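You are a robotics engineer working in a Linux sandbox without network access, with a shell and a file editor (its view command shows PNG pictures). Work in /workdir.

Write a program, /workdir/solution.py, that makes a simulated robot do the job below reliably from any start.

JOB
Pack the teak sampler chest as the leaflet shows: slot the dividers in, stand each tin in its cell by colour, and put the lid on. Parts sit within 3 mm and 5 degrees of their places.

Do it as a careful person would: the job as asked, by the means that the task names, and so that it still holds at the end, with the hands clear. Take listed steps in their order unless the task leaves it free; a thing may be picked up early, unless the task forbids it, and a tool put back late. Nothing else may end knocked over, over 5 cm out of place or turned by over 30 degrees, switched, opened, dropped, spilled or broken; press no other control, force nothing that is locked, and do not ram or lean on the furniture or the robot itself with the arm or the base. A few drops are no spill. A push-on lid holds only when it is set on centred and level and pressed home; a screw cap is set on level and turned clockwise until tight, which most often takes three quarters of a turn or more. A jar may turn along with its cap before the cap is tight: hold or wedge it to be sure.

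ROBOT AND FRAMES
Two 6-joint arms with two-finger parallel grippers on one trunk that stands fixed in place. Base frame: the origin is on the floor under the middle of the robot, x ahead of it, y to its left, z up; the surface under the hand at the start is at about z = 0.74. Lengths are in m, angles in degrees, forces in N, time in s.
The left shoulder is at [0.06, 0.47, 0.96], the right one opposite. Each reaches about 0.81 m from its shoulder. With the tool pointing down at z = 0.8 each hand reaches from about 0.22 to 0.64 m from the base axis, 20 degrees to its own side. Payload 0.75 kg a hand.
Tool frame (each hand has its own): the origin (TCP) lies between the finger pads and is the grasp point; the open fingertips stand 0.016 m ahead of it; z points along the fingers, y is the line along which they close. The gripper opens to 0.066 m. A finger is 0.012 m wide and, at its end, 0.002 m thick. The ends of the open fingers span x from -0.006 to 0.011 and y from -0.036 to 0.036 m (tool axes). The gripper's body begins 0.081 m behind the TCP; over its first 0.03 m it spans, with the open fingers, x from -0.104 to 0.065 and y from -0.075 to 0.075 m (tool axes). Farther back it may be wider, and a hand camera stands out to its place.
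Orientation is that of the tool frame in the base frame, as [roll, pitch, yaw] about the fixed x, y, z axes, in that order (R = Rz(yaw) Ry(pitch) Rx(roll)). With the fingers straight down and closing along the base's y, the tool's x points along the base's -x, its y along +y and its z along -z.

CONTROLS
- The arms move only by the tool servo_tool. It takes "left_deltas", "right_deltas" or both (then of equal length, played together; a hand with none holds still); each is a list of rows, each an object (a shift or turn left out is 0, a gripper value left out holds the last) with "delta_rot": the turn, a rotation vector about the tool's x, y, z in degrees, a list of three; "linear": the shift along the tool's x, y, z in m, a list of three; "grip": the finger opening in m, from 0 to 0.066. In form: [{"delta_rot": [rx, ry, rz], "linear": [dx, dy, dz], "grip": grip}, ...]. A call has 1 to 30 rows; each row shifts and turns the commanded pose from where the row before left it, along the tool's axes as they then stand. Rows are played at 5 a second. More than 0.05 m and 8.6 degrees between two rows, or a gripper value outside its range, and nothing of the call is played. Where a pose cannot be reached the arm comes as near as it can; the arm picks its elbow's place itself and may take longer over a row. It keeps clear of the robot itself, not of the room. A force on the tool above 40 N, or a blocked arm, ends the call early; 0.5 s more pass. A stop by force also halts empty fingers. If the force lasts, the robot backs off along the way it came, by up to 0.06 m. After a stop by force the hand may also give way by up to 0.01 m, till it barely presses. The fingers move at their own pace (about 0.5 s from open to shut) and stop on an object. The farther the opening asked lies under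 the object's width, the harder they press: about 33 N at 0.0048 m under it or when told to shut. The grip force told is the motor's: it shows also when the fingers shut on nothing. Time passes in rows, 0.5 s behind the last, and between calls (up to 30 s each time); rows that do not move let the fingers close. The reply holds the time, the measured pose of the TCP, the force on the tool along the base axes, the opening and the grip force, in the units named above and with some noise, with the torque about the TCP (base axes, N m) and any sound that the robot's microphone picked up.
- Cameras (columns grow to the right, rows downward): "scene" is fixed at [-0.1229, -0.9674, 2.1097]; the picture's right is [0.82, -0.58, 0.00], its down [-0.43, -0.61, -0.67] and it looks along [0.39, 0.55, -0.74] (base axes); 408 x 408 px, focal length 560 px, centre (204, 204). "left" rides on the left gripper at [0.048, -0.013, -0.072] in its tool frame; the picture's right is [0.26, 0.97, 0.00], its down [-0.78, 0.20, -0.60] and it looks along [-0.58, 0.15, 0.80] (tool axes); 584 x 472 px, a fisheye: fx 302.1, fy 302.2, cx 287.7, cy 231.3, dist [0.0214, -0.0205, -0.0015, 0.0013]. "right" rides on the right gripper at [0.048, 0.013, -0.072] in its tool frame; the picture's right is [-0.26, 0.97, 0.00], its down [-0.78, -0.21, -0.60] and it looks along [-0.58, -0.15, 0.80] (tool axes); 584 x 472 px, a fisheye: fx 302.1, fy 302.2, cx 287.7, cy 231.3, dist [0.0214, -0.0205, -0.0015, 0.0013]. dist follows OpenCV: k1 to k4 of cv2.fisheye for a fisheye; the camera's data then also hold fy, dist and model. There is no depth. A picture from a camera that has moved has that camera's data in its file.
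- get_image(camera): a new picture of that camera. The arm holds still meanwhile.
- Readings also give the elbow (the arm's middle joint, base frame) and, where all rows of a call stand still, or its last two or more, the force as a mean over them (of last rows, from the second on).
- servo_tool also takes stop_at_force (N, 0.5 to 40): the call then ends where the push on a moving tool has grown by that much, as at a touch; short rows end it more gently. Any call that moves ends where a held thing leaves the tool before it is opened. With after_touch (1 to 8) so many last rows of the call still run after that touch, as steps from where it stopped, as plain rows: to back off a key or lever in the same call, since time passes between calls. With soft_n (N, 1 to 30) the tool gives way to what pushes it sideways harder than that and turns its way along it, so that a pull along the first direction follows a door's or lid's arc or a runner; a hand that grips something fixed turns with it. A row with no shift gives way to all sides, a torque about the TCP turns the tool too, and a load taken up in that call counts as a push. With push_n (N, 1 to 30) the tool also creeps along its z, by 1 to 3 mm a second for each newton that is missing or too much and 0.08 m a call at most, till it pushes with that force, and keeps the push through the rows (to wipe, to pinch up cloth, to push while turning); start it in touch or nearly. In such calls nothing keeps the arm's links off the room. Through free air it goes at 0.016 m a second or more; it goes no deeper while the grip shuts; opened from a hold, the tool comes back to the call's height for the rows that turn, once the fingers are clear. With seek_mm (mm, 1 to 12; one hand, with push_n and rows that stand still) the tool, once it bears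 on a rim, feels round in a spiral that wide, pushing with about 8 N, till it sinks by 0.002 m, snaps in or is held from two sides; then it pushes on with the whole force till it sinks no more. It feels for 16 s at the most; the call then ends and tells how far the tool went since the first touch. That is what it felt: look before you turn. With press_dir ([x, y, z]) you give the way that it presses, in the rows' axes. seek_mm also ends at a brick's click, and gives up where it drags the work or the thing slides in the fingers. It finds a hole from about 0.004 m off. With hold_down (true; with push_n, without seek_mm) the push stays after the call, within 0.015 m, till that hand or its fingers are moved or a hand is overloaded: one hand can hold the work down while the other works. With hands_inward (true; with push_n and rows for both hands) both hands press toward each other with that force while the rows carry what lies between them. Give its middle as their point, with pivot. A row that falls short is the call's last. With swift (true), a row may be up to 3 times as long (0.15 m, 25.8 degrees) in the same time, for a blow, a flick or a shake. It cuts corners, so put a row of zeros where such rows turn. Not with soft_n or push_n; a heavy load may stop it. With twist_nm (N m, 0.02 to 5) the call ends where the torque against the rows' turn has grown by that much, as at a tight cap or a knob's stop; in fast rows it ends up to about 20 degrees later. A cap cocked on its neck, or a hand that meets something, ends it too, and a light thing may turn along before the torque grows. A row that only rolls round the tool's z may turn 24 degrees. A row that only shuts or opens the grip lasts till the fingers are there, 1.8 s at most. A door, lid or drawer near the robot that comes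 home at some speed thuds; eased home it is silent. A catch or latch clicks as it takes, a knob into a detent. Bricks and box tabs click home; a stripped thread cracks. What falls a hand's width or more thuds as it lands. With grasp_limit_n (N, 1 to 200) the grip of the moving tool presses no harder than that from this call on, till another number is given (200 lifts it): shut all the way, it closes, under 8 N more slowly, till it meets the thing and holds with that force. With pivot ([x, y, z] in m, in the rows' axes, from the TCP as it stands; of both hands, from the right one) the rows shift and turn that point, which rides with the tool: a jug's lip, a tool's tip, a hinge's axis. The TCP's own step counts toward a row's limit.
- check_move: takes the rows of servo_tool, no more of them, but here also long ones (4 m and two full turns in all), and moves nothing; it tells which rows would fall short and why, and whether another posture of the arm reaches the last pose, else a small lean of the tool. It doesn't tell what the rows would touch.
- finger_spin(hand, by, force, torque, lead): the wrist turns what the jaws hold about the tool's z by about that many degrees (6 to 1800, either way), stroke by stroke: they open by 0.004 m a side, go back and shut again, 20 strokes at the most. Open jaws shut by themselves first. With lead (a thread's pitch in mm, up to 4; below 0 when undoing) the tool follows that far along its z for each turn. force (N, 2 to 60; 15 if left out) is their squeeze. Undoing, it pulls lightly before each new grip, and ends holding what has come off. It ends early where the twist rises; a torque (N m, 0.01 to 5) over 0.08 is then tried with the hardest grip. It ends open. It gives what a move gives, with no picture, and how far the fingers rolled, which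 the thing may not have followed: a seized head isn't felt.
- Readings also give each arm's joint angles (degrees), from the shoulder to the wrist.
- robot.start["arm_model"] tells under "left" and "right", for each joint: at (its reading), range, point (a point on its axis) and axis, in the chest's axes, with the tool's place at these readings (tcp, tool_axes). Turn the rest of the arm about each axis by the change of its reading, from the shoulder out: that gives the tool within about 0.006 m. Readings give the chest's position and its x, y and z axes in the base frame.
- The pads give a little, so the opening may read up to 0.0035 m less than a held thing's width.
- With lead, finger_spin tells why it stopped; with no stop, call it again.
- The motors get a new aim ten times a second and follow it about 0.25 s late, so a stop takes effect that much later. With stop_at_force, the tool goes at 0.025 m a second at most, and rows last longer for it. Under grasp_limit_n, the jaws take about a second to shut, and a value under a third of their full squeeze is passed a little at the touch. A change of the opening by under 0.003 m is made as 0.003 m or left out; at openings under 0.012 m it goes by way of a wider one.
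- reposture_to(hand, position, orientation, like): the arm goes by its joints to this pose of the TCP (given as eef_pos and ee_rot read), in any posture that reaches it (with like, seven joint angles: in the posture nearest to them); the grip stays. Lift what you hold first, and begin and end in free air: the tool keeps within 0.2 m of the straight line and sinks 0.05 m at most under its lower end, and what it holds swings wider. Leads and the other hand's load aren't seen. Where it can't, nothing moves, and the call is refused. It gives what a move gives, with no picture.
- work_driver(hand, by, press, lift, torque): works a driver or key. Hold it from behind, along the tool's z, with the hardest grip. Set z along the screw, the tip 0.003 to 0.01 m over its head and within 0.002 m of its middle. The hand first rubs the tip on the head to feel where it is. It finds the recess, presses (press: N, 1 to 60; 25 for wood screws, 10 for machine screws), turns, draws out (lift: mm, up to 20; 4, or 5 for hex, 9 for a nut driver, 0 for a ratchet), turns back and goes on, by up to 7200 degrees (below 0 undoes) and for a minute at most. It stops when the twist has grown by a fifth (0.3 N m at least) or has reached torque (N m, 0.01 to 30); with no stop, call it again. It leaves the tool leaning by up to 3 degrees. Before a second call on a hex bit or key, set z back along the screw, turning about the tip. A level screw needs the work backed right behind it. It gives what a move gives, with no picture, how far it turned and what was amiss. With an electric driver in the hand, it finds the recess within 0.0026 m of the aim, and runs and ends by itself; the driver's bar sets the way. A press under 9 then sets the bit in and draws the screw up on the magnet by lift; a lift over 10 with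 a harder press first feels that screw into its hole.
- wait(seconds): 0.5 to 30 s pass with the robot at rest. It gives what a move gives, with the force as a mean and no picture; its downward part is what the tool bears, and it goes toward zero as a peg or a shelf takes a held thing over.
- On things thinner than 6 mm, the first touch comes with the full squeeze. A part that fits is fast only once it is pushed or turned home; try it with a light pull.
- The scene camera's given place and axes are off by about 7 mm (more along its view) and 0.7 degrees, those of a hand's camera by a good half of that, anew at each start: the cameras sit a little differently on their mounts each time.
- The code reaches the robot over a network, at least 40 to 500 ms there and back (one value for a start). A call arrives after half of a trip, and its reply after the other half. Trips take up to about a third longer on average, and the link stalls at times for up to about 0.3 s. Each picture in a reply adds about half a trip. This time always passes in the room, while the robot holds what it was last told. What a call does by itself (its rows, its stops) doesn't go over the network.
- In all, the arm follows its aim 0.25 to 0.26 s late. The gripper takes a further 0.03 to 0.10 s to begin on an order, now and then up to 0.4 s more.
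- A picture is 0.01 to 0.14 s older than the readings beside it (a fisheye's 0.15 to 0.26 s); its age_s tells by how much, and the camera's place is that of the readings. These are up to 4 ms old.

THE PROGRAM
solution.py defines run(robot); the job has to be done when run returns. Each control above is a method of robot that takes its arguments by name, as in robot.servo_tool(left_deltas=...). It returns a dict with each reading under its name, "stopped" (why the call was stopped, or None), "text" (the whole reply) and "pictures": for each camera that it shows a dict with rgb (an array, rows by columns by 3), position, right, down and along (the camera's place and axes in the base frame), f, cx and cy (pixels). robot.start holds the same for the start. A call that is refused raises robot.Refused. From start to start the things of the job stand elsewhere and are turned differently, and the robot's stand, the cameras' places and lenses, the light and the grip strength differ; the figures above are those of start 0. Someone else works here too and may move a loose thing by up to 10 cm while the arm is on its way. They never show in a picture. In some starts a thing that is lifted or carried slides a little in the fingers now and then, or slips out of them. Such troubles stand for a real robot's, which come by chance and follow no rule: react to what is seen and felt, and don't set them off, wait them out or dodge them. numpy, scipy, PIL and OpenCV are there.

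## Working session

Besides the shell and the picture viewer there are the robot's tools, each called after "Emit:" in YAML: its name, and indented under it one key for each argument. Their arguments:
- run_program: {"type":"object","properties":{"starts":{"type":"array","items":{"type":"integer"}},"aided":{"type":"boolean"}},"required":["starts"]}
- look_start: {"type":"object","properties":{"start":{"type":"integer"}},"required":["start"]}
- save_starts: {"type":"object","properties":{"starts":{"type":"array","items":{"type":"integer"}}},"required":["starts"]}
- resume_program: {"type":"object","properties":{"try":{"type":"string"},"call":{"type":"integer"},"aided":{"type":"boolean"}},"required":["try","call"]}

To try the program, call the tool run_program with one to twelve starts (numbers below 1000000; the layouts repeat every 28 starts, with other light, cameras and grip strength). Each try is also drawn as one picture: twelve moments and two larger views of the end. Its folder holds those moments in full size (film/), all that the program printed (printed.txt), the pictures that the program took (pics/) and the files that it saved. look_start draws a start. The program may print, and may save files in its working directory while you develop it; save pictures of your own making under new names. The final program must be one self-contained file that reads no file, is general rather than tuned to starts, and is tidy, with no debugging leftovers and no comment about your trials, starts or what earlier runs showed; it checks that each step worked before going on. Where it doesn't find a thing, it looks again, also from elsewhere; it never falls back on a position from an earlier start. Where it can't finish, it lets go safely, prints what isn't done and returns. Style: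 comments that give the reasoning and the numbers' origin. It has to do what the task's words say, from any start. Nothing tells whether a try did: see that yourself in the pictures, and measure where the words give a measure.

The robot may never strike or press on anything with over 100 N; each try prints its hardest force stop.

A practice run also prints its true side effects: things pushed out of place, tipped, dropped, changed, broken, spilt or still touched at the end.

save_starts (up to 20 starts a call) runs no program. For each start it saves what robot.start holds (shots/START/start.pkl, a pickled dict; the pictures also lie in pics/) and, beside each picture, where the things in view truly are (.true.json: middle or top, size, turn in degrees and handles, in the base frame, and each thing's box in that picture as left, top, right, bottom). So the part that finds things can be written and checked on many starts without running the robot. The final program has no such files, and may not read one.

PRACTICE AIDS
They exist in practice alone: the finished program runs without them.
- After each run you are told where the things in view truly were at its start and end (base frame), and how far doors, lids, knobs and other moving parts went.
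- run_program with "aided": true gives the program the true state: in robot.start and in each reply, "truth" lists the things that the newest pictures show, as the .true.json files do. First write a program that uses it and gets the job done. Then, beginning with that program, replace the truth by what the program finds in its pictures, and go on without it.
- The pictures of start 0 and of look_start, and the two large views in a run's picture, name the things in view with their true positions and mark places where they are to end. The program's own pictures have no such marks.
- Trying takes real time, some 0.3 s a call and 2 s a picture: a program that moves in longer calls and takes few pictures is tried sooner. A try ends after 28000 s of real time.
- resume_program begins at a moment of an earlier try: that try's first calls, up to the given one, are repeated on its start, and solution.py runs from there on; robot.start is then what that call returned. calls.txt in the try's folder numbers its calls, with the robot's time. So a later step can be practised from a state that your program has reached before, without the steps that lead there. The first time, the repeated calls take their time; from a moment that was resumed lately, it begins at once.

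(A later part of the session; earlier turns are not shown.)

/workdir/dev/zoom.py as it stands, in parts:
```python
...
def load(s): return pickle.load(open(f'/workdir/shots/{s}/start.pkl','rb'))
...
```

View /workdir/out/z1.png

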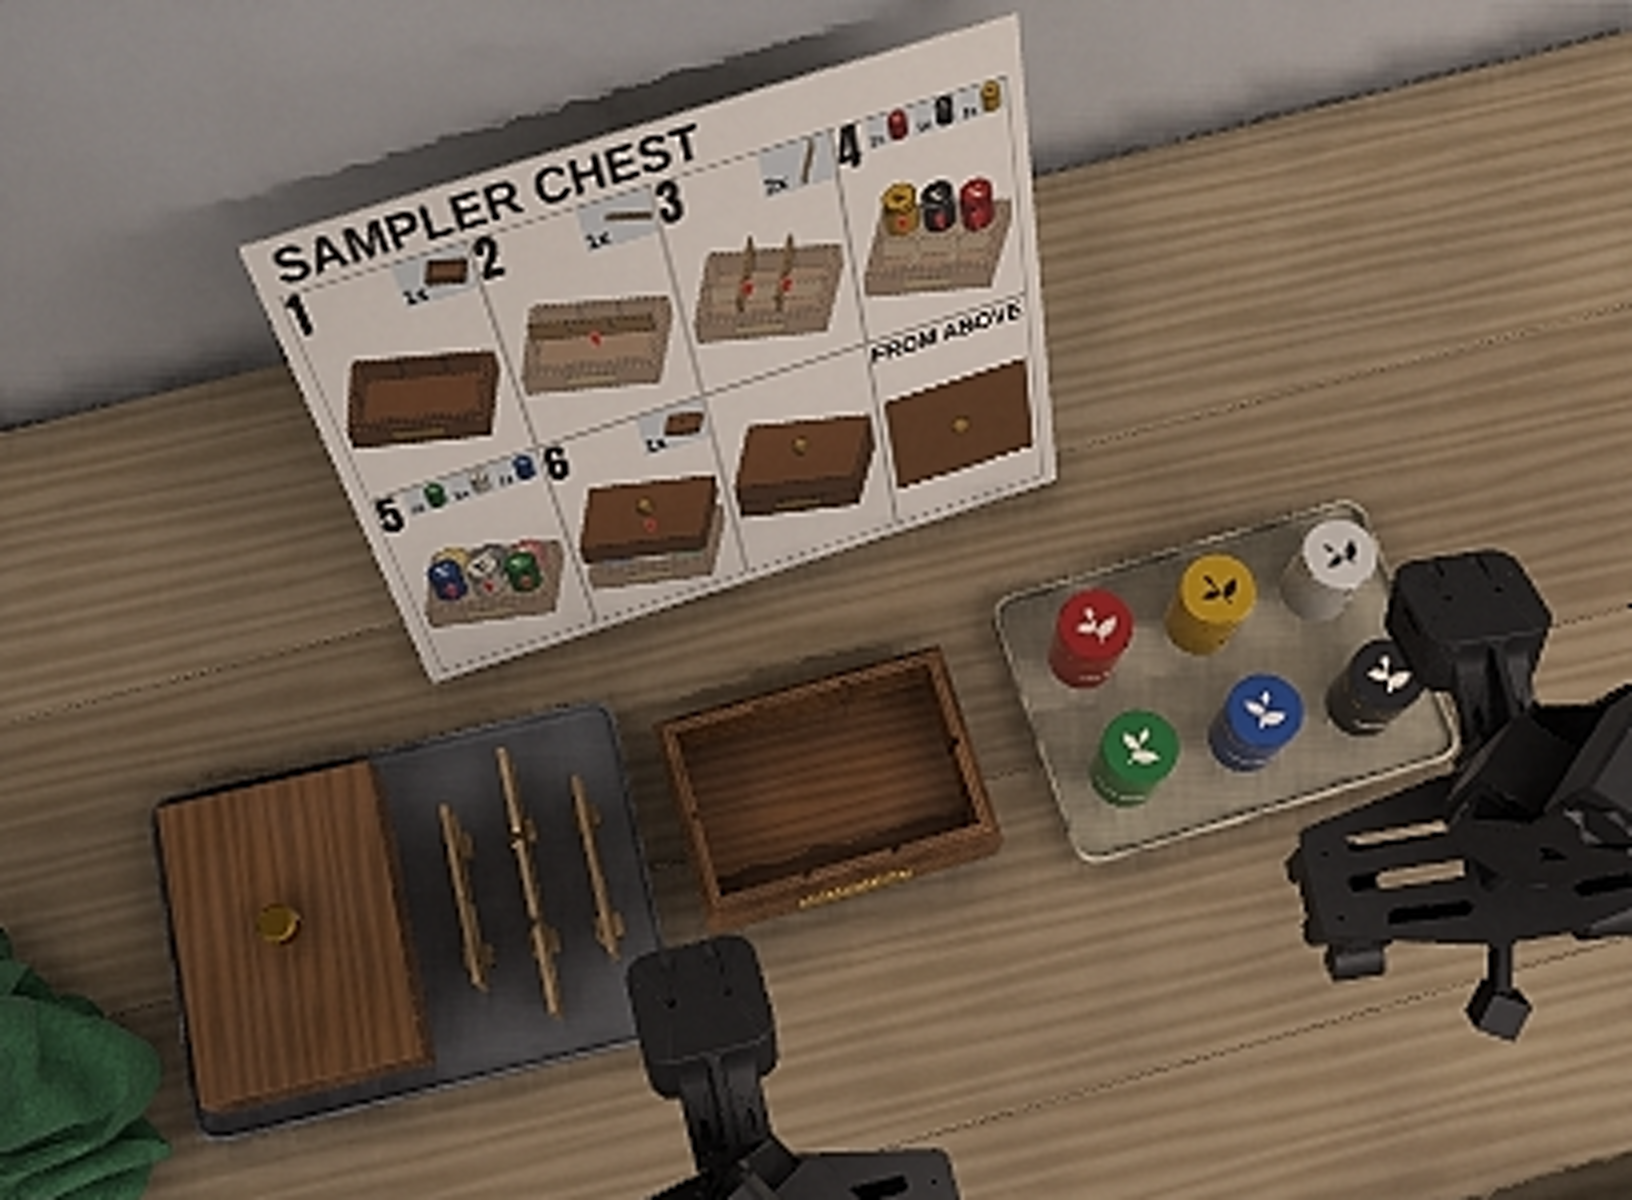

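View /workdir/out/z2.png

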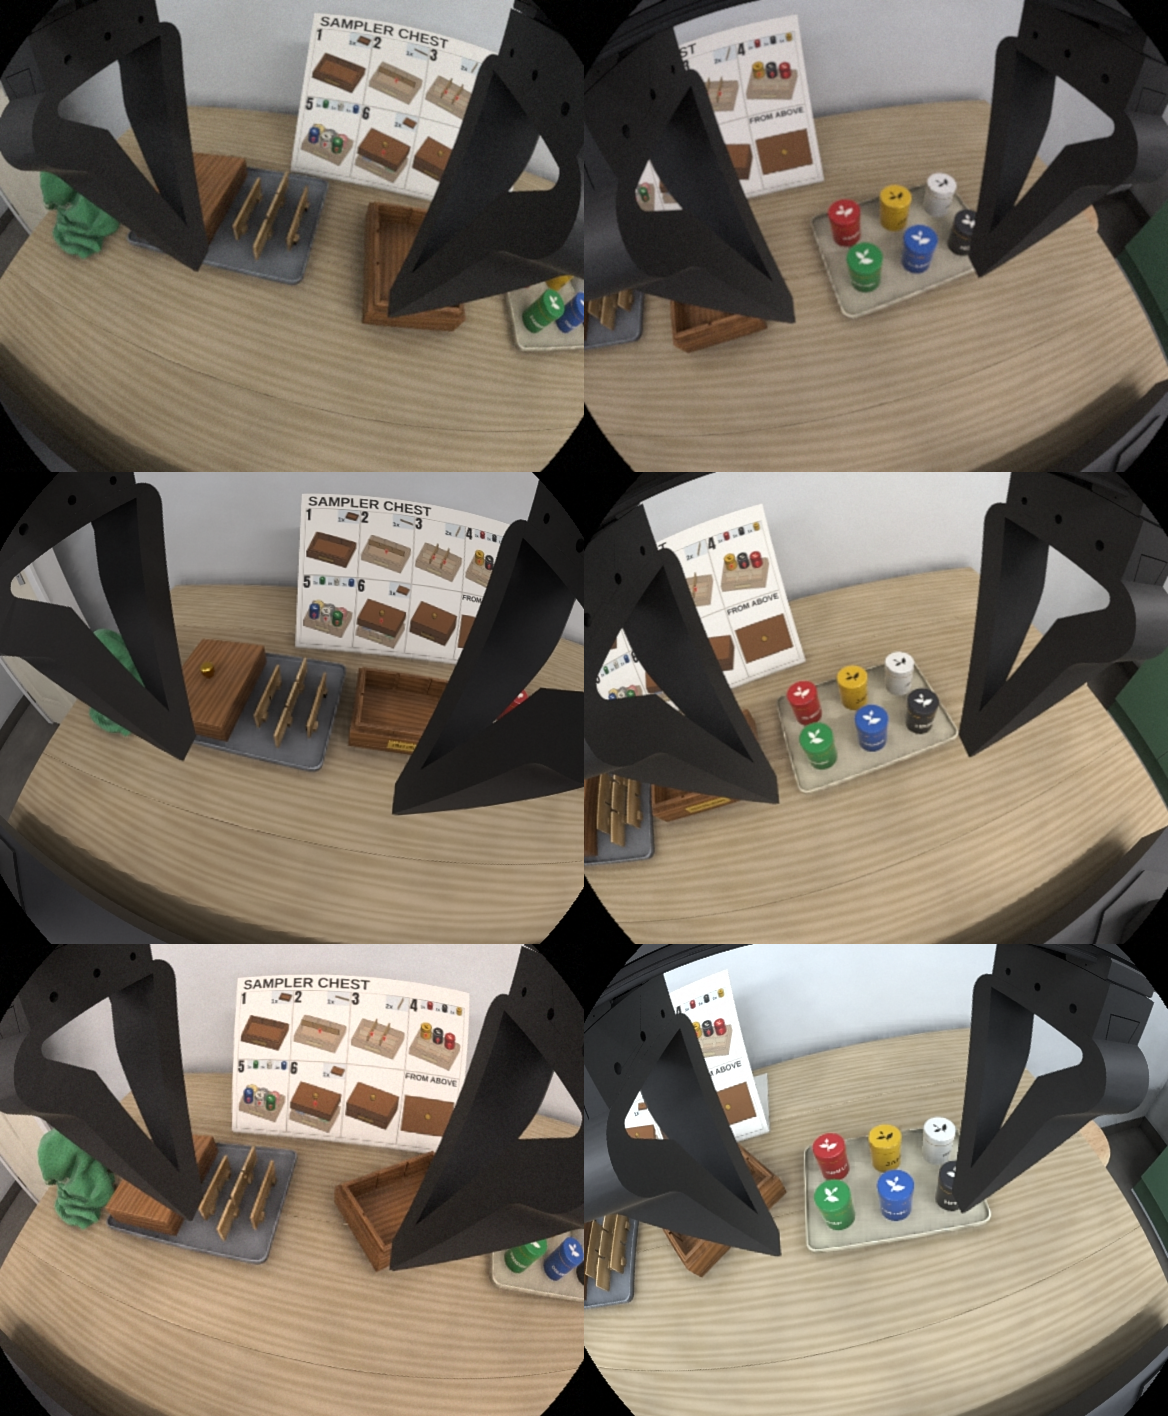

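```bash
cd /workdir; cat > solution.py <<'E'
import numpy as np, pickle, time
from scipy.spatial.transform import Rotation as Rot
LOG=[]
def pose(r,h):
    return np.array(r[h+'_eef_pos']), Rot.from_euler('xyz',r[h+'_ee_rot'],degrees=True).as_matrix()
def down(yaw,pitch=0):
    return (Rot.from_euler('z',yaw,degrees=True)*Rot.from_euler('y',-pitch,degrees=True)).as_matrix()@np.diag([-1.,1,-1])
def run(robot):
    st=robot.start
    print(st.keys()); print(st['truth'])
    T={t['name']:t for t in (st['truth']['things'] if isinstance(st['truth'],dict) else st['truth'])}
    cmd={h:pose(st,h) for h in ('left','right')}
    def move(h,p,R,grip=None):
        p0,R0=cmd[h]; p=np.array(p,float)
        rv=Rot.from_matrix(R0.T@R).as_rotvec()
        n=int(max(1,np.ceil(np.linalg.norm(p-p0)/0.03),np.ceil(np.degrees(np.linalg.norm(rv))/7)))
        rows=[];Rc=R0
        for i in range(n):
            row={'linear':(Rc.T@(p-p0)/n).tolist(),'delta_rot':np.degrees(rv/n).tolist()}
            if grip is not None: row['grip']=grip
            rows.append(row); Rc=Rc@Rot.from_rotvec(rv/n).as_matrix()
        t=time.time()
        r=robot.servo_tool(**{h+'_deltas':rows})
        cmd[h]=(p,R)
        pm,Rm=pose(r,h)
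        print('move',h,p.round(4),'err mm',((pm-p)*1000).round(1),'rot',np.degrees(Rot.from_matrix(Rm@R.T).as_rotvec()).round(1),r['stopped'],r['time'],list(r.get('pictures',{})),r[h+'_contact_force'],round(time.time()-t,2))
        LOG.append(r)
        return r
    def pic(h):
        t=time.time()
        r=robot.get_image(camera=h); LOG.append(r); print('pic',r.get('time'),r.keys(),round(time.time()-t,2)); return r
    c=np.array(T['teak chest']['centre'])
    r=move('right',[0.40,-0.35,1.0],down(0)); print(r['text'])
    move('left',[0.52,0.03,1.0],down(0,30)); r=pic('left'); print(r['text'])
    move('left',[0.60,0.03,0.95],down(0,30)); pic('left')
    move('left',[0.60,-0.10,0.95],down(0,30)); pic('left')
    move('left',[c[0],c[1],0.92],down(0,0)); pic('left')
    move('left',[c[0],c[1],0.85],down(0,0)); pic('left')
    move('left',[c[0],c[1],0.82],down(0,0)); pic('left')
    move('left',[c[0],c[1],0.82],down(-45,0)); pic('left')
    move('left',[c[0],c[1],0.82],down(-90,0)); pic('left')
    move('left',[c[0],c[1],0.88],down(0,-30)); pic('left')
    d=np.array(T['long divider']['centre'])
    move('left',[d[0],d[1],0.88],down(0,0)); pic('left')
    move('left',[d[0],d[1],0.82],down(0,0)); pic('left')
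    move('left',[d[0],d[1],0.84],down(-90,0)); pic('left')
    move('left',[d[0],d[1],0.83],down(90,0)); pic('left')
    move('left',[d[0],d[1]+0.12,0.87],down(0,0)); pic('left')
    move('right',[0.55,-0.29,0.88],down(0)); pic('right')
    pickle.dump(LOG,open('log.pkl','wb'))
E
```

```text
(no output)
```

Emit:
run_program:
  starts: [1]
  aided: true

```text
start 1: the program ran to its end; ended at 40 s after 31 calls; force stops 0; side effects: none; picture: runs/004_start1/film.png
truly, at the start (base frame, m): teak chest middle [0.55, -0.03, 0.764], turned -89.0 degrees; long divider middle [0.541, 0.156, 0.76], turned -2.0 degrees; short divider middle [0.542, 0.196, 0.76], turned -2.0 degrees; short divider middle [0.539, 0.116, 0.76], turned -2.0 degrees; ginger tin middle [0.596, -0.288, 0.773], turned -55.0 degrees; smoked tin middle [0.518, -0.368, 0.773], turned -89.0 degrees; rosella tin middle [0.594, -0.21, 0.773], turned -72.0 degrees; oolong tin middle [0.516, -0.29, 0.773], turned -106.0 degrees; jasmine tin middle [0.598, -0.366, 0.773], turned -38.0 degrees; pandan tin middle [0.514, -0.212, 0.773], turned -123.0 degrees; teak lid middle [0.546, 0.297, 0.775], turned -2.0 degrees; tin tray middle [0.556, -0.289, 0.746], turned -89.0 degrees; woodwork tray middle [0.544, 0.231, 0.747], turned -92.0 degrees
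truly, at the end (base frame, m): teak chest middle [0.55, -0.03, 0.764], turned -89.0 degrees; long divider middle [0.541, 0.156, 0.76], turned -2.0 degrees; short divider middle [0.542, 0.196, 0.76], turned -2.0 degrees; short divider middle [0.539, 0.116, 0.76], turned -2.0 degrees; ginger tin middle [0.596, -0.288, 0.773], turned -55.0 degrees; smoked tin middle [0.518, -0.368, 0.773], turned -89.0 degrees; rosella tin middle [0.594, -0.21, 0.773], turned -72.0 degrees; oolong tin middle [0.516, -0.29, 0.773], turned -106.0 degrees; jasmine tin middle [0.598, -0.366, 0.773], turned -38.0 degrees; pandan tin middle [0.514, -0.212, 0.773], turned -123.0 degrees; teak lid middle [0.547, 0.298, 0.775], turned -2.0 degrees; tin tray middle [0.556, -0.289, 0.746], turned -89.0 degrees; woodwork tray middle [0.544, 0.231, 0.747], turned -92.0 degrees; chest leaflet middle [0.797, -0.015, 0.873], turned -86.0 degrees; green t-shirt middle [0.517, 0.503, 0.777], its own corners (two of the hem, then the upper outer ends) [[0.507, 0.419, 0.742], [0.489, 0.51, 0.742], [0.618, 0.519, 0.741], [0.442, 0.445, 0.741]], the middle of its top edge [0.586, 0.591, 0.747], 17% lying open
ken', 'truth', 'pictures']) 0.8
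move left [ 0.6  -0.1   0.95] err mm [-84.8 130.8  50. ] rot [-0.3  1.1 -0.1] None 7.0 [] [-4.4, 3.6, -0.2] 0.72
pic None dict_keys(['stopped', 'text', 'taken', 'truth', 'pictures']) 0.74
move left [ 0.55 -0.03  0.92] err mm [-82.2 126.4  33.6] rot [ 0.5  1.6 -0.2] None 9.1 [] [15.1, -13.3, 1.9] 1.12
pic None dict_keys(['stopped', 'text', 'taken', 'truth', 'pictures']) 0.72
move left [ 0.55 -0.03  0.85] err mm [-86.4 130.4  36.8] rot [ 0.6  2.  -0. ] None 10.9 [] [12.8, -10.0, 0.2] 0.89
pic None dict_keys(['stopped', 'text', 'taken', 'truth', 'pictures']) 0.78
move left [ 0.55 -0.03  0.82] err mm [-85.3 129.4  47.3] rot [-0.2  1.   0. ] None 12.5 [] [8.0, -6.1, 1.4] 0.75
pic None dict_keys(['stopped', 'text', 'taken', 'truth', 'pictures']) 0.7
move left [ 0.55 -0.03  0.82] err mm [-86.2 129.8  46.9] rot [-0.1  1.3  0.1] None 15.0 [] [-4.0, 2.8, -0.6] 1.24
pic None dict_keys(['stopped', 'text', 'taken', 'truth', 'pictures']) 0.71
move left [ 0.55 -0.03  0.82] err mm [-85.6 130.   47.1] rot [-0.1  1.1  0.3] None 17.6 [] [2.4, -1.3, 1.0] 1.36
pic None dict_keys(['stopped', 'text', 'taken', 'truth', 'pictures']) 0.89
move left [ 0.55 -0.03  0.88] err mm [-87.8 129.8  14. ] rot [-15.  -13.6 -53.4] None 19.9 [] [-6.4, 4.8, -0.5] 1.22
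pic None dict_keys(['stopped', 'text', 'taken', 'truth', 'pictures']) 0.73
move left [0.541 0.156 0.88 ] err mm [ 65.6  57.3 -23.3] rot [-15.4 -12.3 -53.2] None 22.5 [] [7.5, -2.8, 0.4] 1.34
pic None dict_keys(['stopped', 'text', 'taken', 'truth', 'pictures']) 0.75
move left [0.541 0.156 0.82 ] err mm [71.4 39.7 -8.9] rot [-15.3 -13.1 -53.4] None 24.3 [] [-15.1, 6.6, 1.4] 1.02
pic None dict_keys(['stopped', 'text', 'taken', 'truth', 'pictures']) 0.75
move left [0.541 0.156 0.84 ] err mm [ 65.8  43.5 -34.3] rot [-15.7 -11.1 -52.7] None 28.1 [] [2.4, -1.9, -3.9] 2.46
pic None dict_keys(['stopped', 'text', 'taken', 'truth', 'pictures']) 1.07
move left [0.541 0.156 0.83 ] err mm [ 70.7  41.7 -19. ] rot [-15.5 -12.8 -53.4] None 34.5 [] [-7.2, 3.1, -1.2] 3.26
pic None dict_keys(['stopped', 'text', 'taken', 'truth', 'pictures']) 0.76
move left [0.541 0.276 0.87 ] err mm [121.9 -45.9  15.7] rot [-20.3 -10.5  -5.7] None 37.1 [] [-26.2, 7.7, 9.0] 1.26
pic None dict_keys(['stopped', 'text', 'taken', 'truth', 'pictures']) 0.87
move right [ 0.55 -0.29  0.88] err mm [-2.4 -3.3  0.1] rot [ 0.2  0.2 -0.1] None 39.7 [] [-11.8, -4.5, -1.4] 1.25
pic None dict_keys(['stopped', 'text', 'taken', 'truth', 'pictures']) 0.81
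```

```bash
cd /workdir; cat runs/004_start1/printed.txt | cut -c1-900 | head -70; ls runs/004_start1 runs/004_start1/*/; cat runs/004_start1/calls.txt | cut -c1-200
```

```text
dict_keys(['stopped', 'text', 'time', 'left_eef_pos', 'left_ee_rot', 'left_contact_force', 'left_ft_torque', 'left_grip_width', 'left_grasp_force', 'left_joint angles', 'left_elbow', 'right_eef_pos', 'right_ee_rot', 'right_contact_force', 'right_ft_torque', 'right_grip_width', 'right_grasp_force', 'right_joint angles', 'right_elbow', 'chest position', 'chest axes', 'truth', 'pictures', 'arm_model'])
[{'name': 'teak chest', 'centre': [0.55, -0.03, 0.764], 'size': [0.182, 0.128, 0.048], 'yaw': -89.0, 'tilt': 0, 'foot_top_z': [0.74, 0.788]}, {'name': 'long divider', 'centre': [0.541, 0.156, 0.76], 'size': [0.164, 0.004, 0.032], 'yaw': -2.0, 'tilt': 0, 'foot_top_z': [0.744, 0.776]}, {'name': 'short divider', 'centre': [0.542, 0.196, 0.76], 'size': [0.11, 0.004, 0.032], 'yaw': -2.0, 'tilt': 0, 'foot_top_z': [0.744, 0.776]}, {'name': 'short divider', 'centre': [0.539, 0.116, 0.76], 'size': [0.11, 0.004, 0.032], 'yaw': -2.0, 'tilt': 0, 'foot_top_z': [0.744, 0.776]}, {'name': 'ginger tin', 'centre': [0.596, -0.288, 0.773], 'size': [0.045, 0.045, 0.058], 'yaw': -55.0, 'tilt': 0, 'foot_top_z': [0.744, 0.802]}, {'name': 'smoked tin', 'centre': [0.518, -0.368, 0.773], 'size': [0.045, 0.045, 0.058], 'yaw': -89.0, 'tilt': 0, 'foot_top_z': [0.744, 0.802]}, {'name': 'rosella tin', 'centre': [0.594,
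move right [ 0.4  -0.35  1.  ] err mm [-0.1  0.5  2. ] rot [-0.   0.3 -0. ] None 1.7 [] [4.7, 1.5, 2.8] 1.02
time: 1.7
left_eef_pos: [0.2816, 0.0695, 1.0502]
left_ee_rot: [179.3, -0.4, 179.9]
left_contact_force: [-0.7, 0.1, -0.4]
left_ft_torque: [0.07, 0.01, 0.01]
left_grip_width: 0.0659
left_grasp_force: 0.0
left_joint angles: [61.0, 20.8, 0.0, 63.4, 0.1, 96.7, 60.9]
left_elbow: [0.1391, 0.3279, 1.219]
right_eef_pos: [0.3999, -0.3495, 1.002]
right_ee_rot: [-180.0, -0.3, 180.0]
right_contact_force: [4.7, 1.5, 2.8]
right_ft_torque: [-0.1, 0.17, -0.02]
right_grip_width: 0.0659
right_grasp_force: 0.1
right_joint angles: [19.4, 1.5, 0.0, 99.4, 0.1, 79.4, 19.3]
right_elbow: [0.123, -0.4481, 1.258]
right joints allow a turn about the tool's z of: [150.0, -190.0]
chest position: [-0.0003, -0.0001, 0.9601]
chest axes: [[1.0, 0.0, 0.0], [0.0, 1.0, 0.0], [0.0, 0.0, 1.0]]
move left [0.52 0.03 1.  ] err mm [-7.8  0.4 -0.5] rot [ 0.1  1.6 -0.4] None 4.2 [] [-4.7, 5.4, -1.0] 1.49
pic None dict_keys(['stopped', 'text', 'taken', 'truth', 'pictures']) 0.86
taken
move left [0.6  0.03 0.95] err mm [-85.    0.8  50.5] rot [-0.3  1.1 -0.1] None 5.6 [] [-3.7, 4.7, -0.3] 0.7
pic None dict_keys(['stopped', 'text', 'taken', 'truth', 'pictures']) 0.8
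move left [ 0.6  -0.1   0.95] err mm [-84.8 130.8  50. ] rot [-0.3  1.1 -0.1] None 7.0 [] [-4.4, 3.6, -0.2] 0.72
pic None dict_keys(['stopped', 'text', 'taken', 'truth', 'pictures']) 0.74
move left [ 0.55 -0.03  0.92] err mm [-82.2 126.4  33.6] rot [ 0.5  1.6 -0.2] None 9.1 [] [15.1, -13.3, 1.9] 1.12
pic None dict_keys(['stopped', 'text', 'taken', 'truth', 'pictures']) 0.72
move left [ 0.55 -0.03  0.85] err mm [-86.4 130.4  36.8] rot [ 0.6  2.  -0. ] None 10.9 [] [12.8, -10.0, 0.2] 0.89
pic None dict_keys(['stopped', 'text', 'taken', 'truth', 'pictures']) 0.78
move left [ 0.55 -0.03  0.82] err mm [-85.3 129.4  47.3] rot [-0.2  1.   0. ] None 12.5 [] [8.0, -6.1, 1.4] 0.75
pic None dict_keys(['stopped', 'text', 'taken', 'truth', 'pictures']) 0.7
move left [ 0.55 -0.03  0.82] err mm [-86.2 129.8  46.9] rot [-0.1  1.3  0.1] None 15.0 [] [-4.0, 2.8, -0.6] 1.24
pic None dict_keys(['stopped', 'text', 'taken', 'truth', 'pictures']) 0.71
move left [ 0.55 -0.03  0.82] err mm [-85.6 130.   47.1] rot [-0.1  1.1  0.3] None 17.6 [] [2.4, -1.3, 1.0] 1.36
pic None dict_keys(['stopped', 'text', 'taken', 'truth', 'pictures']) 0.89
move left [ 0.55 -0.03  0.88] err mm [-87.8 129.8  14. ] rot [-15.  -13.6 -53.4] None 19.9 [] [-6.4, 4.8, -0.5] 1.22
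pic None dict_keys(['stopped', 'text', 'taken', 'truth', 'pictures']) 0.73
move left [0.541 0.156 0.88 ] err mm [ 65.6  57.3 -23.3] rot [-15.4 -12.3 -53.2] None 22.5 [] [7.5, -2.8, 0.4] 1.34
pic None dict_keys(['stopped', 'text', 'taken', 'truth', 'pictures']) 0.75
move left [0.541 0.156 0.82 ] err mm [71.4 39.7 -8.9] rot [-15.3 -13.1 -53.4] None 24.3 [] [-15.1, 6.6, 1.4] 1.02
pic None dict_keys(['stopped', 'text', 'taken', 'truth', 'pictures']) 0.75
move left [0.541 0.156 0.84 ] err mm [ 65.8  43.5 -34.3] rot [-15.7 -11.1 -52.7] None 28.1 [] [2.4, -1.9, -3.9] 2.46
pic None dict_keys(['stopped', 'text', 'taken', 'truth', 'pictures']) 1.07
move left [0.541 0.156 0.83 ] err mm [ 70.7  41.7 -19. ] rot [-15.5 -12.8 -53.4] None 34.5 [] [-7.2, 3.1, -1.2] 3.26
pic None dict_keys(['stopped', 'text', 'taken', 'truth', 'pictures']) 0.76
move left [0.541 0.276 0.87 ] err mm [121.9 -45.9  15.7] rot [-20.3 -10.5  -5.7] None 37.1 [] [-26.2, 7.7, 9.0] 1.26
pic None dict_keys(['stopped', 'text', 'taken', 'truth', 'pictures']) 0.87
move right [ 0.55 -0.29  0.88] err mm [-2.4 -3.3  0.1] rot [ 0.2  0.2 -0.1] None 39.7 [] [-11.8, -4.5, -1.4] 1.25
pic None dict_keys(['stopped', 'text', 'taken', 'truth', 'pictures']) 0.81
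runs/004_start1:
calls.txt
film
film.png
log.pkl
pics
printed.txt
solution.py

runs/004_start1/film/:
00_0s.png
01_6s.png
02_6s.png
03_11s.png
04_18s.png
05_23s.png
06_23s.png
07_28s.png
08_34s.png
09_40s.png
10_40s.png
11_40s.png

runs/004_start1/pics/:
000_left.json
000_left.png
000_right.json
000_right.png
000_scene.json
000_scene.png
003_left.json
003_left.png
006_left.json
006_left.png
008_left.json
008_left.png
010_left.json
010_left.png
013_left.json
013_left.png
015_left.json
015_left.png
017_left.json
017_left.png
020_left.json
020_left.png
022_left.json
022_left.png
024_left.json
024_left.png
027_left.json
027_left.png
030_left.json
030_left.png
033_left.json
033_left.png
035_left.json
035_left.png
038_right.json
038_right.png
1 1.7 s servo_tool
2 4.2 s servo_tool
3 4.5 s get_image
4 5.6 s servo_tool
5 5.9 s get_image
6 7.0 s servo_tool
7 7.2 s get_image
8 9.1 s servo_tool
9 9.4 s get_image
10 10.9 s servo_tool
11 11.1 s get_image
12 12.5 s servo_tool
13 12.7 s get_image
14 15.0 s servo_tool
15 15.3 s get_image
16 17.6 s servo_tool
17 17.8 s get_image
18 19.9 s servo_tool
19 20.2 s get_image
20 22.5 s servo_tool
21 22.8 s get_image
22 24.3 s servo_tool
23 24.6 s get_image
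24 28.1 s servo_tool
25 28.3 s get_image
26 34.5 s servo_tool
27 34.8 s get_image
28 37.1 s servo_tool
29 37.4 s get_image
30 39.7 s servo_tool
31 39.9 s get_image
```

View /workdir/runs/004_start1/film.png

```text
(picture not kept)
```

```bash
cd /workdir; python3 -c "
import pickle
L=pickle.load(open('runs/004_start1/log.pkl','rb'))
for r in L[1:22]:
    if 'time' in r:
        print('\n'.join(l for l in r['text'].split('\n') if not l.startswith('right') and not l.startswith('chest')), [k for k in r if k not in L[0]]); print()
"
```

```text
time: 4.2
left_eef_pos: [0.5122, 0.0304, 0.9995]
left_ee_rot: [179.9, 28.4, 179.6]
left_contact_force: [-4.7, 5.4, -1.0]
left_ft_torque: [-0.15, -0.06, -0.06]
left_grip_width: 0.0659
left_grasp_force: 0.1
left_joint angles: [50.9, 56.1, 0.0, 15.0, -21.6, 90.0, 46.8]
left_elbow: [0.238, 0.2511, 1.0779]
left hand out of reach, approached as far as the arm can: row 9 (row 9: the arm is stretched; short by 0.007 m and 1.0 degrees)
left joints allow a turn about the tool's z of: [220.0, -130.0] ['left hand out of reach, approached as far as the arm can', "left joints allow a turn about the tool's z of"]

time: 5.6
left_eef_pos: [0.515, 0.0308, 1.0005]
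left_ee_rot: [-179.6, 28.9, -179.9]
left_contact_force: [-3.7, 4.7, -0.3]
left_ft_torque: [-0.01, 0.04, 0.0]
left_grip_width: 0.0659
left_grasp_force: 0.0
left_joint angles: [50.7, 56.3, 0.0, 14.5, -21.6, 89.7, 46.9]
left_elbow: [0.239, 0.2511, 1.077]
left hand out of reach, approached as far as the arm can: row 1 (row 1: the arm is stretched; short by 0.02 m and 0.0 degrees)
left joints allow a turn about the tool's z of: [220.0, -130.0] ['left hand out of reach, approached as far as the arm can', "left joints allow a turn about the tool's z of"]

time: 7.0
left_eef_pos: [0.5152, 0.0308, 1.0]
left_ee_rot: [-179.6, 28.9, -179.9]
left_contact_force: [-4.4, 3.6, -0.2]
left_ft_torque: [0.0, 0.04, -0.01]
left_grip_width: 0.0659
left_grasp_force: 0.0
left_joint angles: [50.7, 56.4, 0.0, 14.5, -21.6, 89.6, 47.0]
left_elbow: [0.239, 0.2511, 1.077]
left hand out of reach, approached as far as the arm can: row 1 (row 1: the arm is stretched; short by 0.024 m and 0.0 degrees)
left joints allow a turn about the tool's z of: [220.0, -130.0] ['left hand out of reach, approached as far as the arm can', "left joints allow a turn about the tool's z of"]

time: 9.1
left_eef_pos: [0.4678, 0.0964, 0.9536]
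left_ee_rot: [179.5, -1.6, 179.8]
left_contact_force: [15.1, -13.3, 1.9]
left_ft_torque: [-0.06, -0.16, 0.01]
left_grip_width: 0.0659
left_grasp_force: 0.0
left_joint angles: [42.2, 46.9, 0.0, 36.9, 0.7, 97.6, 42.1]
left_elbow: [0.252, 0.2951, 1.1209]
left joints allow a turn about the tool's z of: [210.0, -130.0] ["left joints allow a turn about the tool's z of"]

time: 10.9
left_eef_pos: [0.4636, 0.1004, 0.8868]
left_ee_rot: [179.4, -2.0, -180.0]
left_contact_force: [12.8, -10.0, 0.2]
left_ft_torque: [0.18, 0.09, 0.03]
left_grip_width: 0.0659
left_grasp_force: 0.0
left_joint angles: [42.2, 45.8, 0.0, 51.9, 0.9, 84.3, 42.0]
left_elbow: [0.2499, 0.2981, 1.1259]
left joints allow a turn about the tool's z of: [210.0, -130.0] ["left joints allow a turn about the tool's z of"]

time: 12.5
left_eef_pos: [0.4647, 0.0994, 0.8673]
left_ee_rot: [-179.8, -1.0, -180.0]
left_contact_force: [8.0, -6.1, 1.4]
left_ft_torque: [0.14, 0.12, 0.02]
left_grip_width: 0.0659
left_grasp_force: 0.0
left_joint angles: [42.2, 45.9, 0.0, 55.5, 0.9, 79.3, 41.9]
left_elbow: [0.2499, 0.2981, 1.1259]
left joints allow a turn about the tool's z of: [210.0, -130.0] ["left joints allow a turn about the tool's z of"]

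time: 15.0
left_eef_pos: [0.4638, 0.0998, 0.8669]
left_ee_rot: [-179.0, -0.8, 135.1]
left_contact_force: [-4.0, 2.8, -0.6]
left_ft_torque: [0.11, 0.05, -0.03]
left_grip_width: 0.0659
left_grasp_force: 0.0
left_joint angles: [42.2, 45.8, 0.0, 55.6, 1.0, 79.4, -3.0]
left_elbow: [0.2499, 0.2981, 1.1259]
left joints allow a turn about the tool's z of: [170.0, -170.0] ["left joints allow a turn about the tool's z of"]

time: 17.6
left_eef_pos: [0.4644, 0.1, 0.8671]
left_ee_rot: [-178.9, 0.1, 90.3]
left_contact_force: [2.4, -1.3, 1.0]
left_ft_torque: [0.03, 0.05, 0.03]
left_grip_width: 0.0659
left_grasp_force: 0.0
left_joint angles: [42.2, 45.9, 0.0, 55.6, 0.8, 79.4, -47.8]
left_elbow: [0.2499, 0.2981, 1.1259]
left joints allow a turn about the tool's z of: [120.0, -220.0] ["left joints allow a turn about the tool's z of"]

time: 19.9
left_eef_pos: [0.4622, 0.0998, 0.894]
left_ee_rot: [-173.0, -11.6, 123.5]
left_contact_force: [-6.4, 4.8, -0.5]
left_ft_torque: [-0.08, -0.16, 0.01]
left_grip_width: 0.0659
left_grasp_force: 0.0
left_joint angles: [41.3, 64.2, 0.0, 16.0, 4.0, 112.9, -13.4]
left_elbow: [0.2819, 0.275, 1.0372]
left hand out of reach, approached as far as the arm can: row 6 (row 6: the arm is stretched; short by 0.003 m and 3.0 degrees)
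left joints allow a turn about the tool's z of: [160.0, -180.0] ['left hand out of reach, approached as far as the arm can', "left joints allow a turn about the tool's z of"]

time: 22.5
left_eef_pos: [0.6066, 0.2133, 0.8567]
left_ee_rot: [-171.9, 17.2, 127.5]
left_contact_force: [7.5, -2.8, 0.4]
left_ft_torque: [0.1, 0.17, -0.09]
left_grip_width: 0.0659
left_grasp_force: 0.1
left_joint angles: [19.9, 51.6, 0.0, 48.7, 17.0, 70.3, -38.3]
left_elbow: [0.3159, 0.3769, 1.0989]
left joints allow a turn about the tool's z of: [130.0, -210.0] ["left joints allow a turn about the tool's z of"]

time: 24.3
left_eef_pos: [0.6124, 0.1957, 0.8111]
left_ee_rot: [-172.3, 17.9, 127.3]
left_contact_force: [-15.1, 6.6, 1.4]
left_ft_torque: [0.09, 0.2, -0.1]
left_grip_width: 0.0659
left_grasp_force: 0.1
left_joint angles: [21.3, 57.5, 0.0, 46.3, 17.4, 65.9, -38.3]
left_elbow: [0.3249, 0.3659, 1.071]
left joints allow a turn about the tool's z of: [130.0, -210.0] ["left joints allow a turn about the tool's z of"]
```

```bash
cd /workdir; cat > dev/tile.py <<'E'
import sys,cv2,numpy as np
def tile(files,out,cols=3,scale=1.0,flip=True,labels=None):
    ims=[]
    for i,f in enumerate(files):
        im=cv2.imread(f) if isinstance(f,str) else f
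        if flip and im.shape[1]==584: im=im[::-1,::-1].copy()
        if scale!=1: im=cv2.resize(im,None,fx=scale,fy=scale,interpolation=cv2.INTER_CUBIC if scale>1 else cv2.INTER_AREA)
        im=np.ascontiguousarray(im)
        lab=labels[i] if labels else (f.split('/')[-1] if isinstance(f,str) else str(i))
        cv2.putText(im,lab,(5,18),0,0.55,(0,255,255),1,cv2.LINE_AA)
        ims.append(im)
    H=max(i.shape[0] for i in ims);W=max(i.shape[1] for i in ims)
    ims=[np.pad(i,((0,H-i.shape[0]),(0,W-i.shape[1]),(0,0))) for i in ims]
    while len(ims)%cols: ims.append(np.zeros_like(ims[0]))
    cv2.imwrite(out,np.vstack([np.hstack(ims[i:i+cols]) for i in range(0,len(ims),cols)]))
if __name__=='__main__':
    tile(sys.argv[4:],sys.argv[1],int(sys.argv[2]),float(sys.argv[3]))
E
cd runs/004_start1/pics; python3 ../../../dev/tile.py /workdir/out/t.png 3 1 003_left.png 010_left.png 013_left.png 015_left.png 017_left.png 020_left.png 024_left.png 027_left.png 030_left.png
```

```text
(no output)
```

View /workdir/out/t.png

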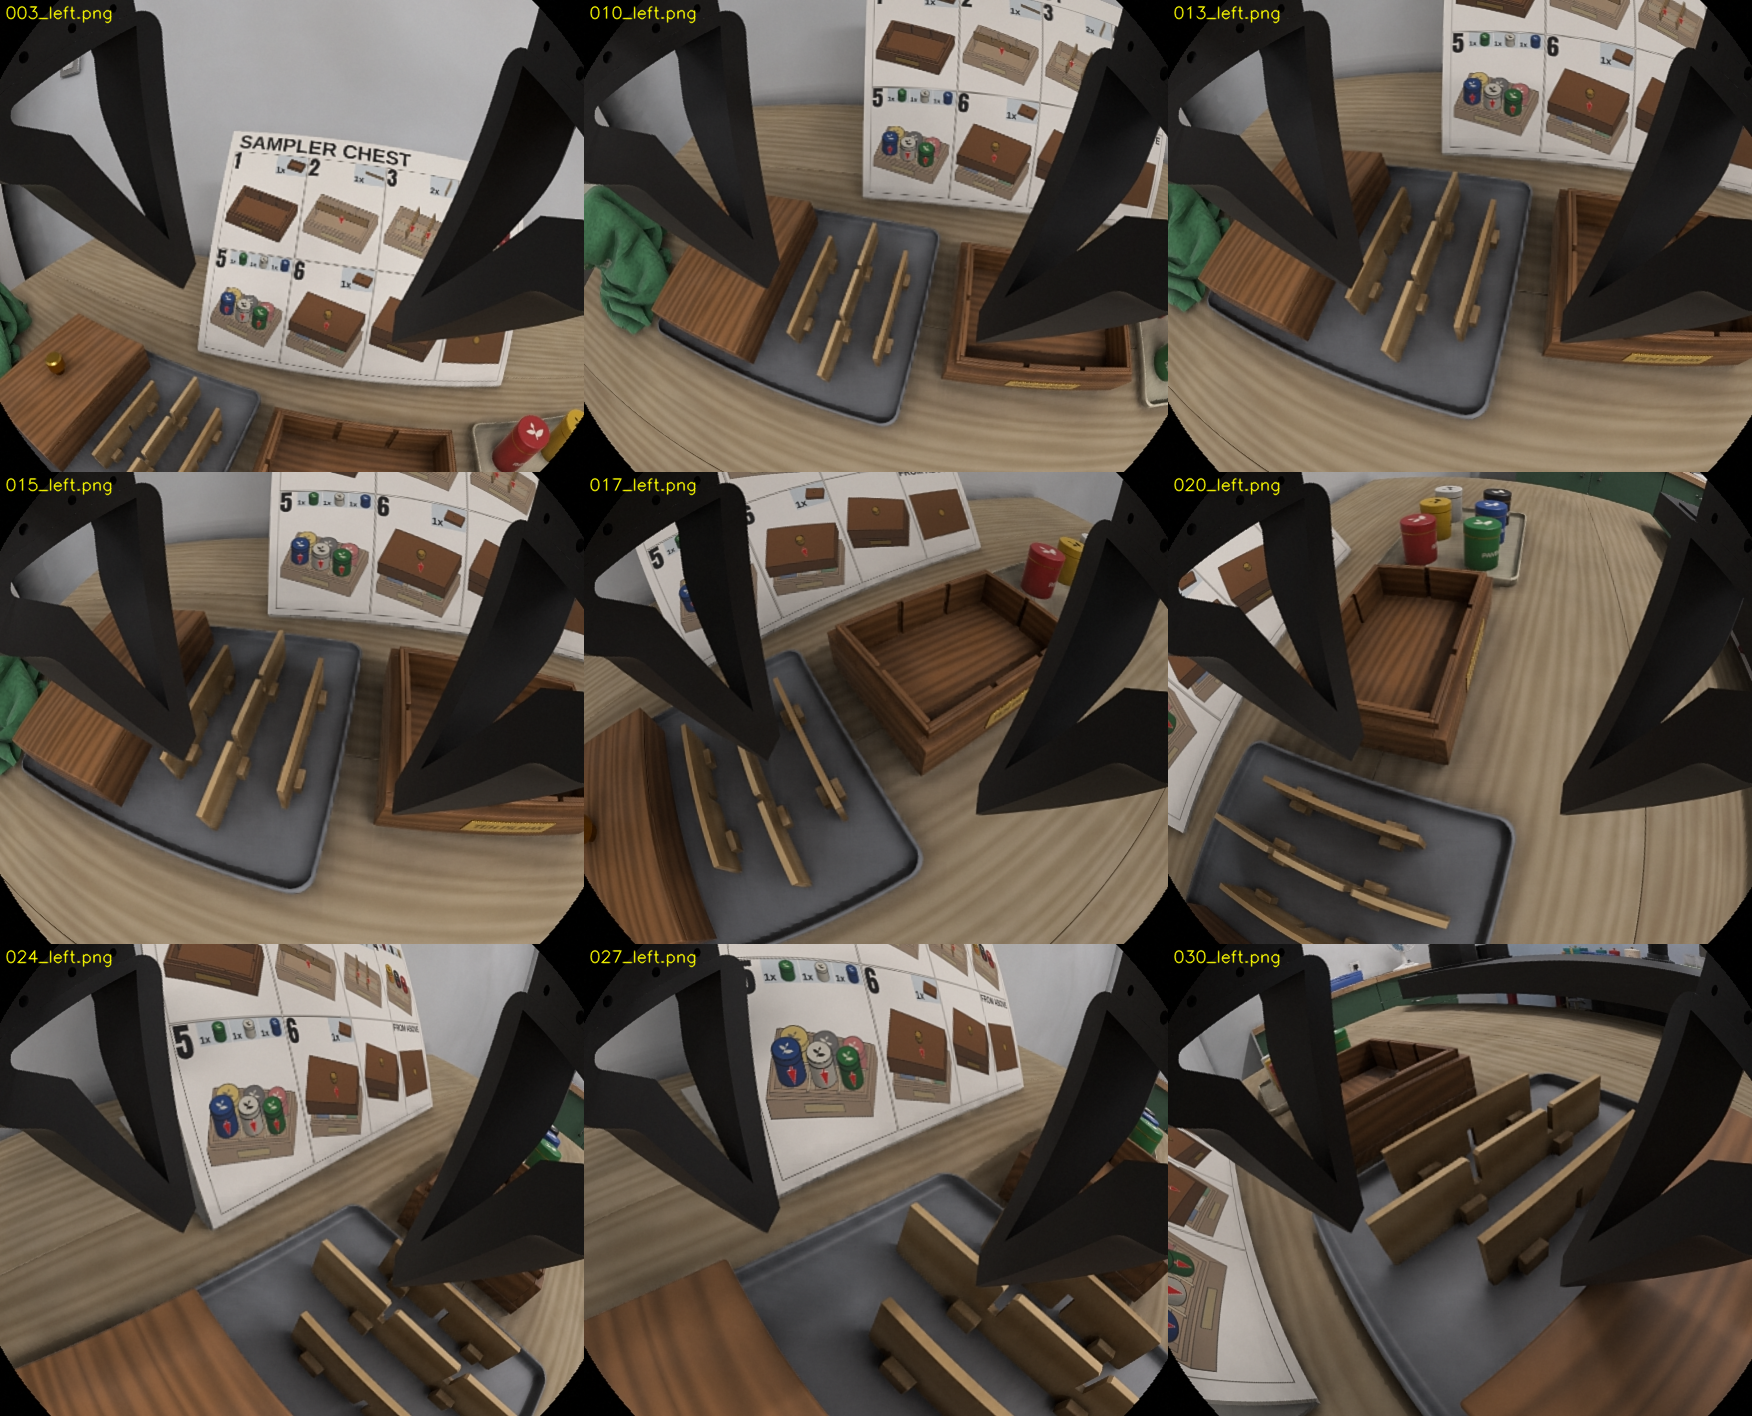

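```bash
cd /workdir; cat > dev/ortho.py <<'E'
import pickle,numpy as np,cv2,json,sys
sys.path.insert(0,'dev')
from tile import tile
def load(s): return pickle.load(open(f'/workdir/shots/{s}/start.pkl','rb'))
ims=[]
SS=[1,5,6,7,11,12,20,25,3]
for s in SS:
    p=load(s)['pictures']['scene']
    X,Y=np.meshgrid(np.arange(1.0,0.1,-0.0025),np.arange(0.7,-0.6,-0.0025),indexing='ij')
    P=np.stack([X,Y,0*X+0.74],-1)-p['position']
    z=P@p['along'];u=p['cx']+p['f']*(P@p['right'])/z;v=p['cy']+p['f']*(P@p['down'])/z
    im=cv2.remap(p['rgb'],u.astype('f4'),v.astype('f4'),cv2.INTER_LINEAR)[...,::-1].copy()
    for x in (0.2,0.3,0.4): 
        r=int((1-x)/0.0025); cv2.line(im,(0,r),(519,r),(0,255,255),1); cv2.putText(im,str(x),(0,r-2),0,0.4,(0,255,255))
    cv2.line(im,(280,0),(280,359),(0,255,255),1)
    ims.append(im)
tile(ims,'out/t.png',3,1,labels=[str(s) for s in SS])
for s in range(28):
    t={x['name']:x for x in load(s).get('truth',[])}
    for c in ('scene','left','right'):
        for x in json.load(open(f'shots/{s}/pics/000_{c}.true.json'))['things']: t[x['name']]=x
    c=np.array(t['teak chest']['centre'][:2])
    print(s,c,t['teak chest']['yaw'],'dL %.3f dR %.3f'%(np.hypot(*(c-[.06,.47])),np.hypot(*(c-[.06,-.47]))),'divs',[round(float(np.hypot(*(np.array(t[k]['centre'][:2])-[.06,.47]))),3) for k in ('long divider','short divider','teak lid')],'red',round(float(np.hypot(*(np.array(t['rosella tin']['centre'][:2])-[.06,-.47]))),3) if 'rosella tin' in t else None, [k for k in t if 'tin' not in k and 'divider' not in k and 'teak' not in k and 'tray' not in k])
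E
python3 dev/ortho.py
```

```text
0 [ 0.548 -0.022] 7.0 dL 0.693 dR 0.662 divs [0.596, 0.616, 0.542] red 0.575 []
1 [ 0.55 -0.03] -89.0 dL 0.700 dR 0.659 divs [0.574, 0.596, 0.516] red 0.594 []
2 [0.57 0.  ] 125.0 dL 0.694 dR 0.694 divs [0.537, 0.554, 0.495] red 0.597 []
3 [ 0.601 -0.076] -92.0 dL 0.769 dR 0.669 divs [0.595, 0.62, 0.519] red 0.574 []
4 [ 0.599 -0.074] -106.0 dL 0.766 dR 0.669 divs [0.61, 0.63, 0.557] red 0.566 []
5 [0.495 0.098] 9.0 dL 0.572 dR 0.715 divs [0.518, 0.539, 0.459] red 0.651 []
6 [0.539 0.076] 12.0 dL 0.620 dR 0.726 divs [0.521, 0.54, 0.471] red 0.643 []
7 [ 0.501 -0.018] -178.0 dL 0.658 dR 0.631 divs [0.574, 0.595, 0.516] red 0.552 []
8 [0.58  0.066] -174.0 dL 0.658 dR 0.747 divs [0.574, 0.593, 0.531] red 0.626 []
9 [ 0.524 -0.016] 22.0 dL 0.672 dR 0.649 divs [0.574, 0.597, 0.51] red 0.579 []
10 [ 0.571 -0.045] -23.0 dL 0.725 dR 0.665 divs [0.571, 0.588, 0.532] red 0.573 []
11 [ 0.568 -0.091] 1.0 dL 0.757 dR 0.634 divs [0.588, 0.616, 0.501] red 0.567 []
12 [0.542 0.067] -170.0 dL 0.628 dR 0.722 divs [0.518, 0.538, 0.469] red 0.633 []
13 [0.569 0.023] -113.0 dL 0.677 dR 0.709 divs [0.54, 0.554, 0.511] red 0.615 ['chest leaflet']
14 [0.565 0.04 ] -90.0 dL 0.663 dR 0.718 divs [0.581, 0.6, 0.532] red 0.628 []
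15 [0.541 0.085] -109.0 dL 0.616 dR 0.734 divs [0.551, 0.564, 0.524] red 0.631 []
16 [ 0.578 -0.056] -74.0 dL 0.738 dR 0.663 divs [0.574, 0.592, 0.528] red 0.572 []
17 [0.527 0.034] 163.0 dL 0.639 dR 0.687 divs [0.554, 0.573, 0.51] red 0.595 []
18 [ 0.553 -0.046] 24.0 dL 0.714 dR 0.650 divs [0.597, 0.619, 0.536] red 0.558 []
19 [ 0.587 -0.032] -84.0 dL 0.728 dR 0.685 divs [0.597, 0.619, 0.537] red 0.586 []
20 [0.527 0.079] -176.0 dL 0.609 dR 0.721 divs [0.524, 0.549, 0.457] red 0.624 []
21 [0.549 0.043] 62.0 dL 0.649 dR 0.709 divs [0.522, 0.535, 0.503] red 0.611 []
22 [0.517 0.014] 3.0 dL 0.646 dR 0.666 divs [0.574, 0.596, 0.513] red 0.617 []
23 [0.573 0.024] -23.0 dL 0.680 dR 0.712 divs [0.523, 0.543, 0.475] red 0.607 []
24 [0.582 0.031] -141.0 dL 0.682 dR 0.724 divs [0.538, 0.556, 0.493] red 0.605 []
25 [0.554 0.019] 180.0 dL 0.669 dR 0.695 divs [0.537, 0.565, 0.456] red 0.587 []
26 [0.532 0.033] -84.0 dL 0.643 dR 0.690 divs [0.543, 0.563, 0.492] red 0.603 []
27 [0.577 0.068] 94.0 dL 0.655 dR 0.746 divs [0.521, 0.537, 0.488] red 0.644 []
```

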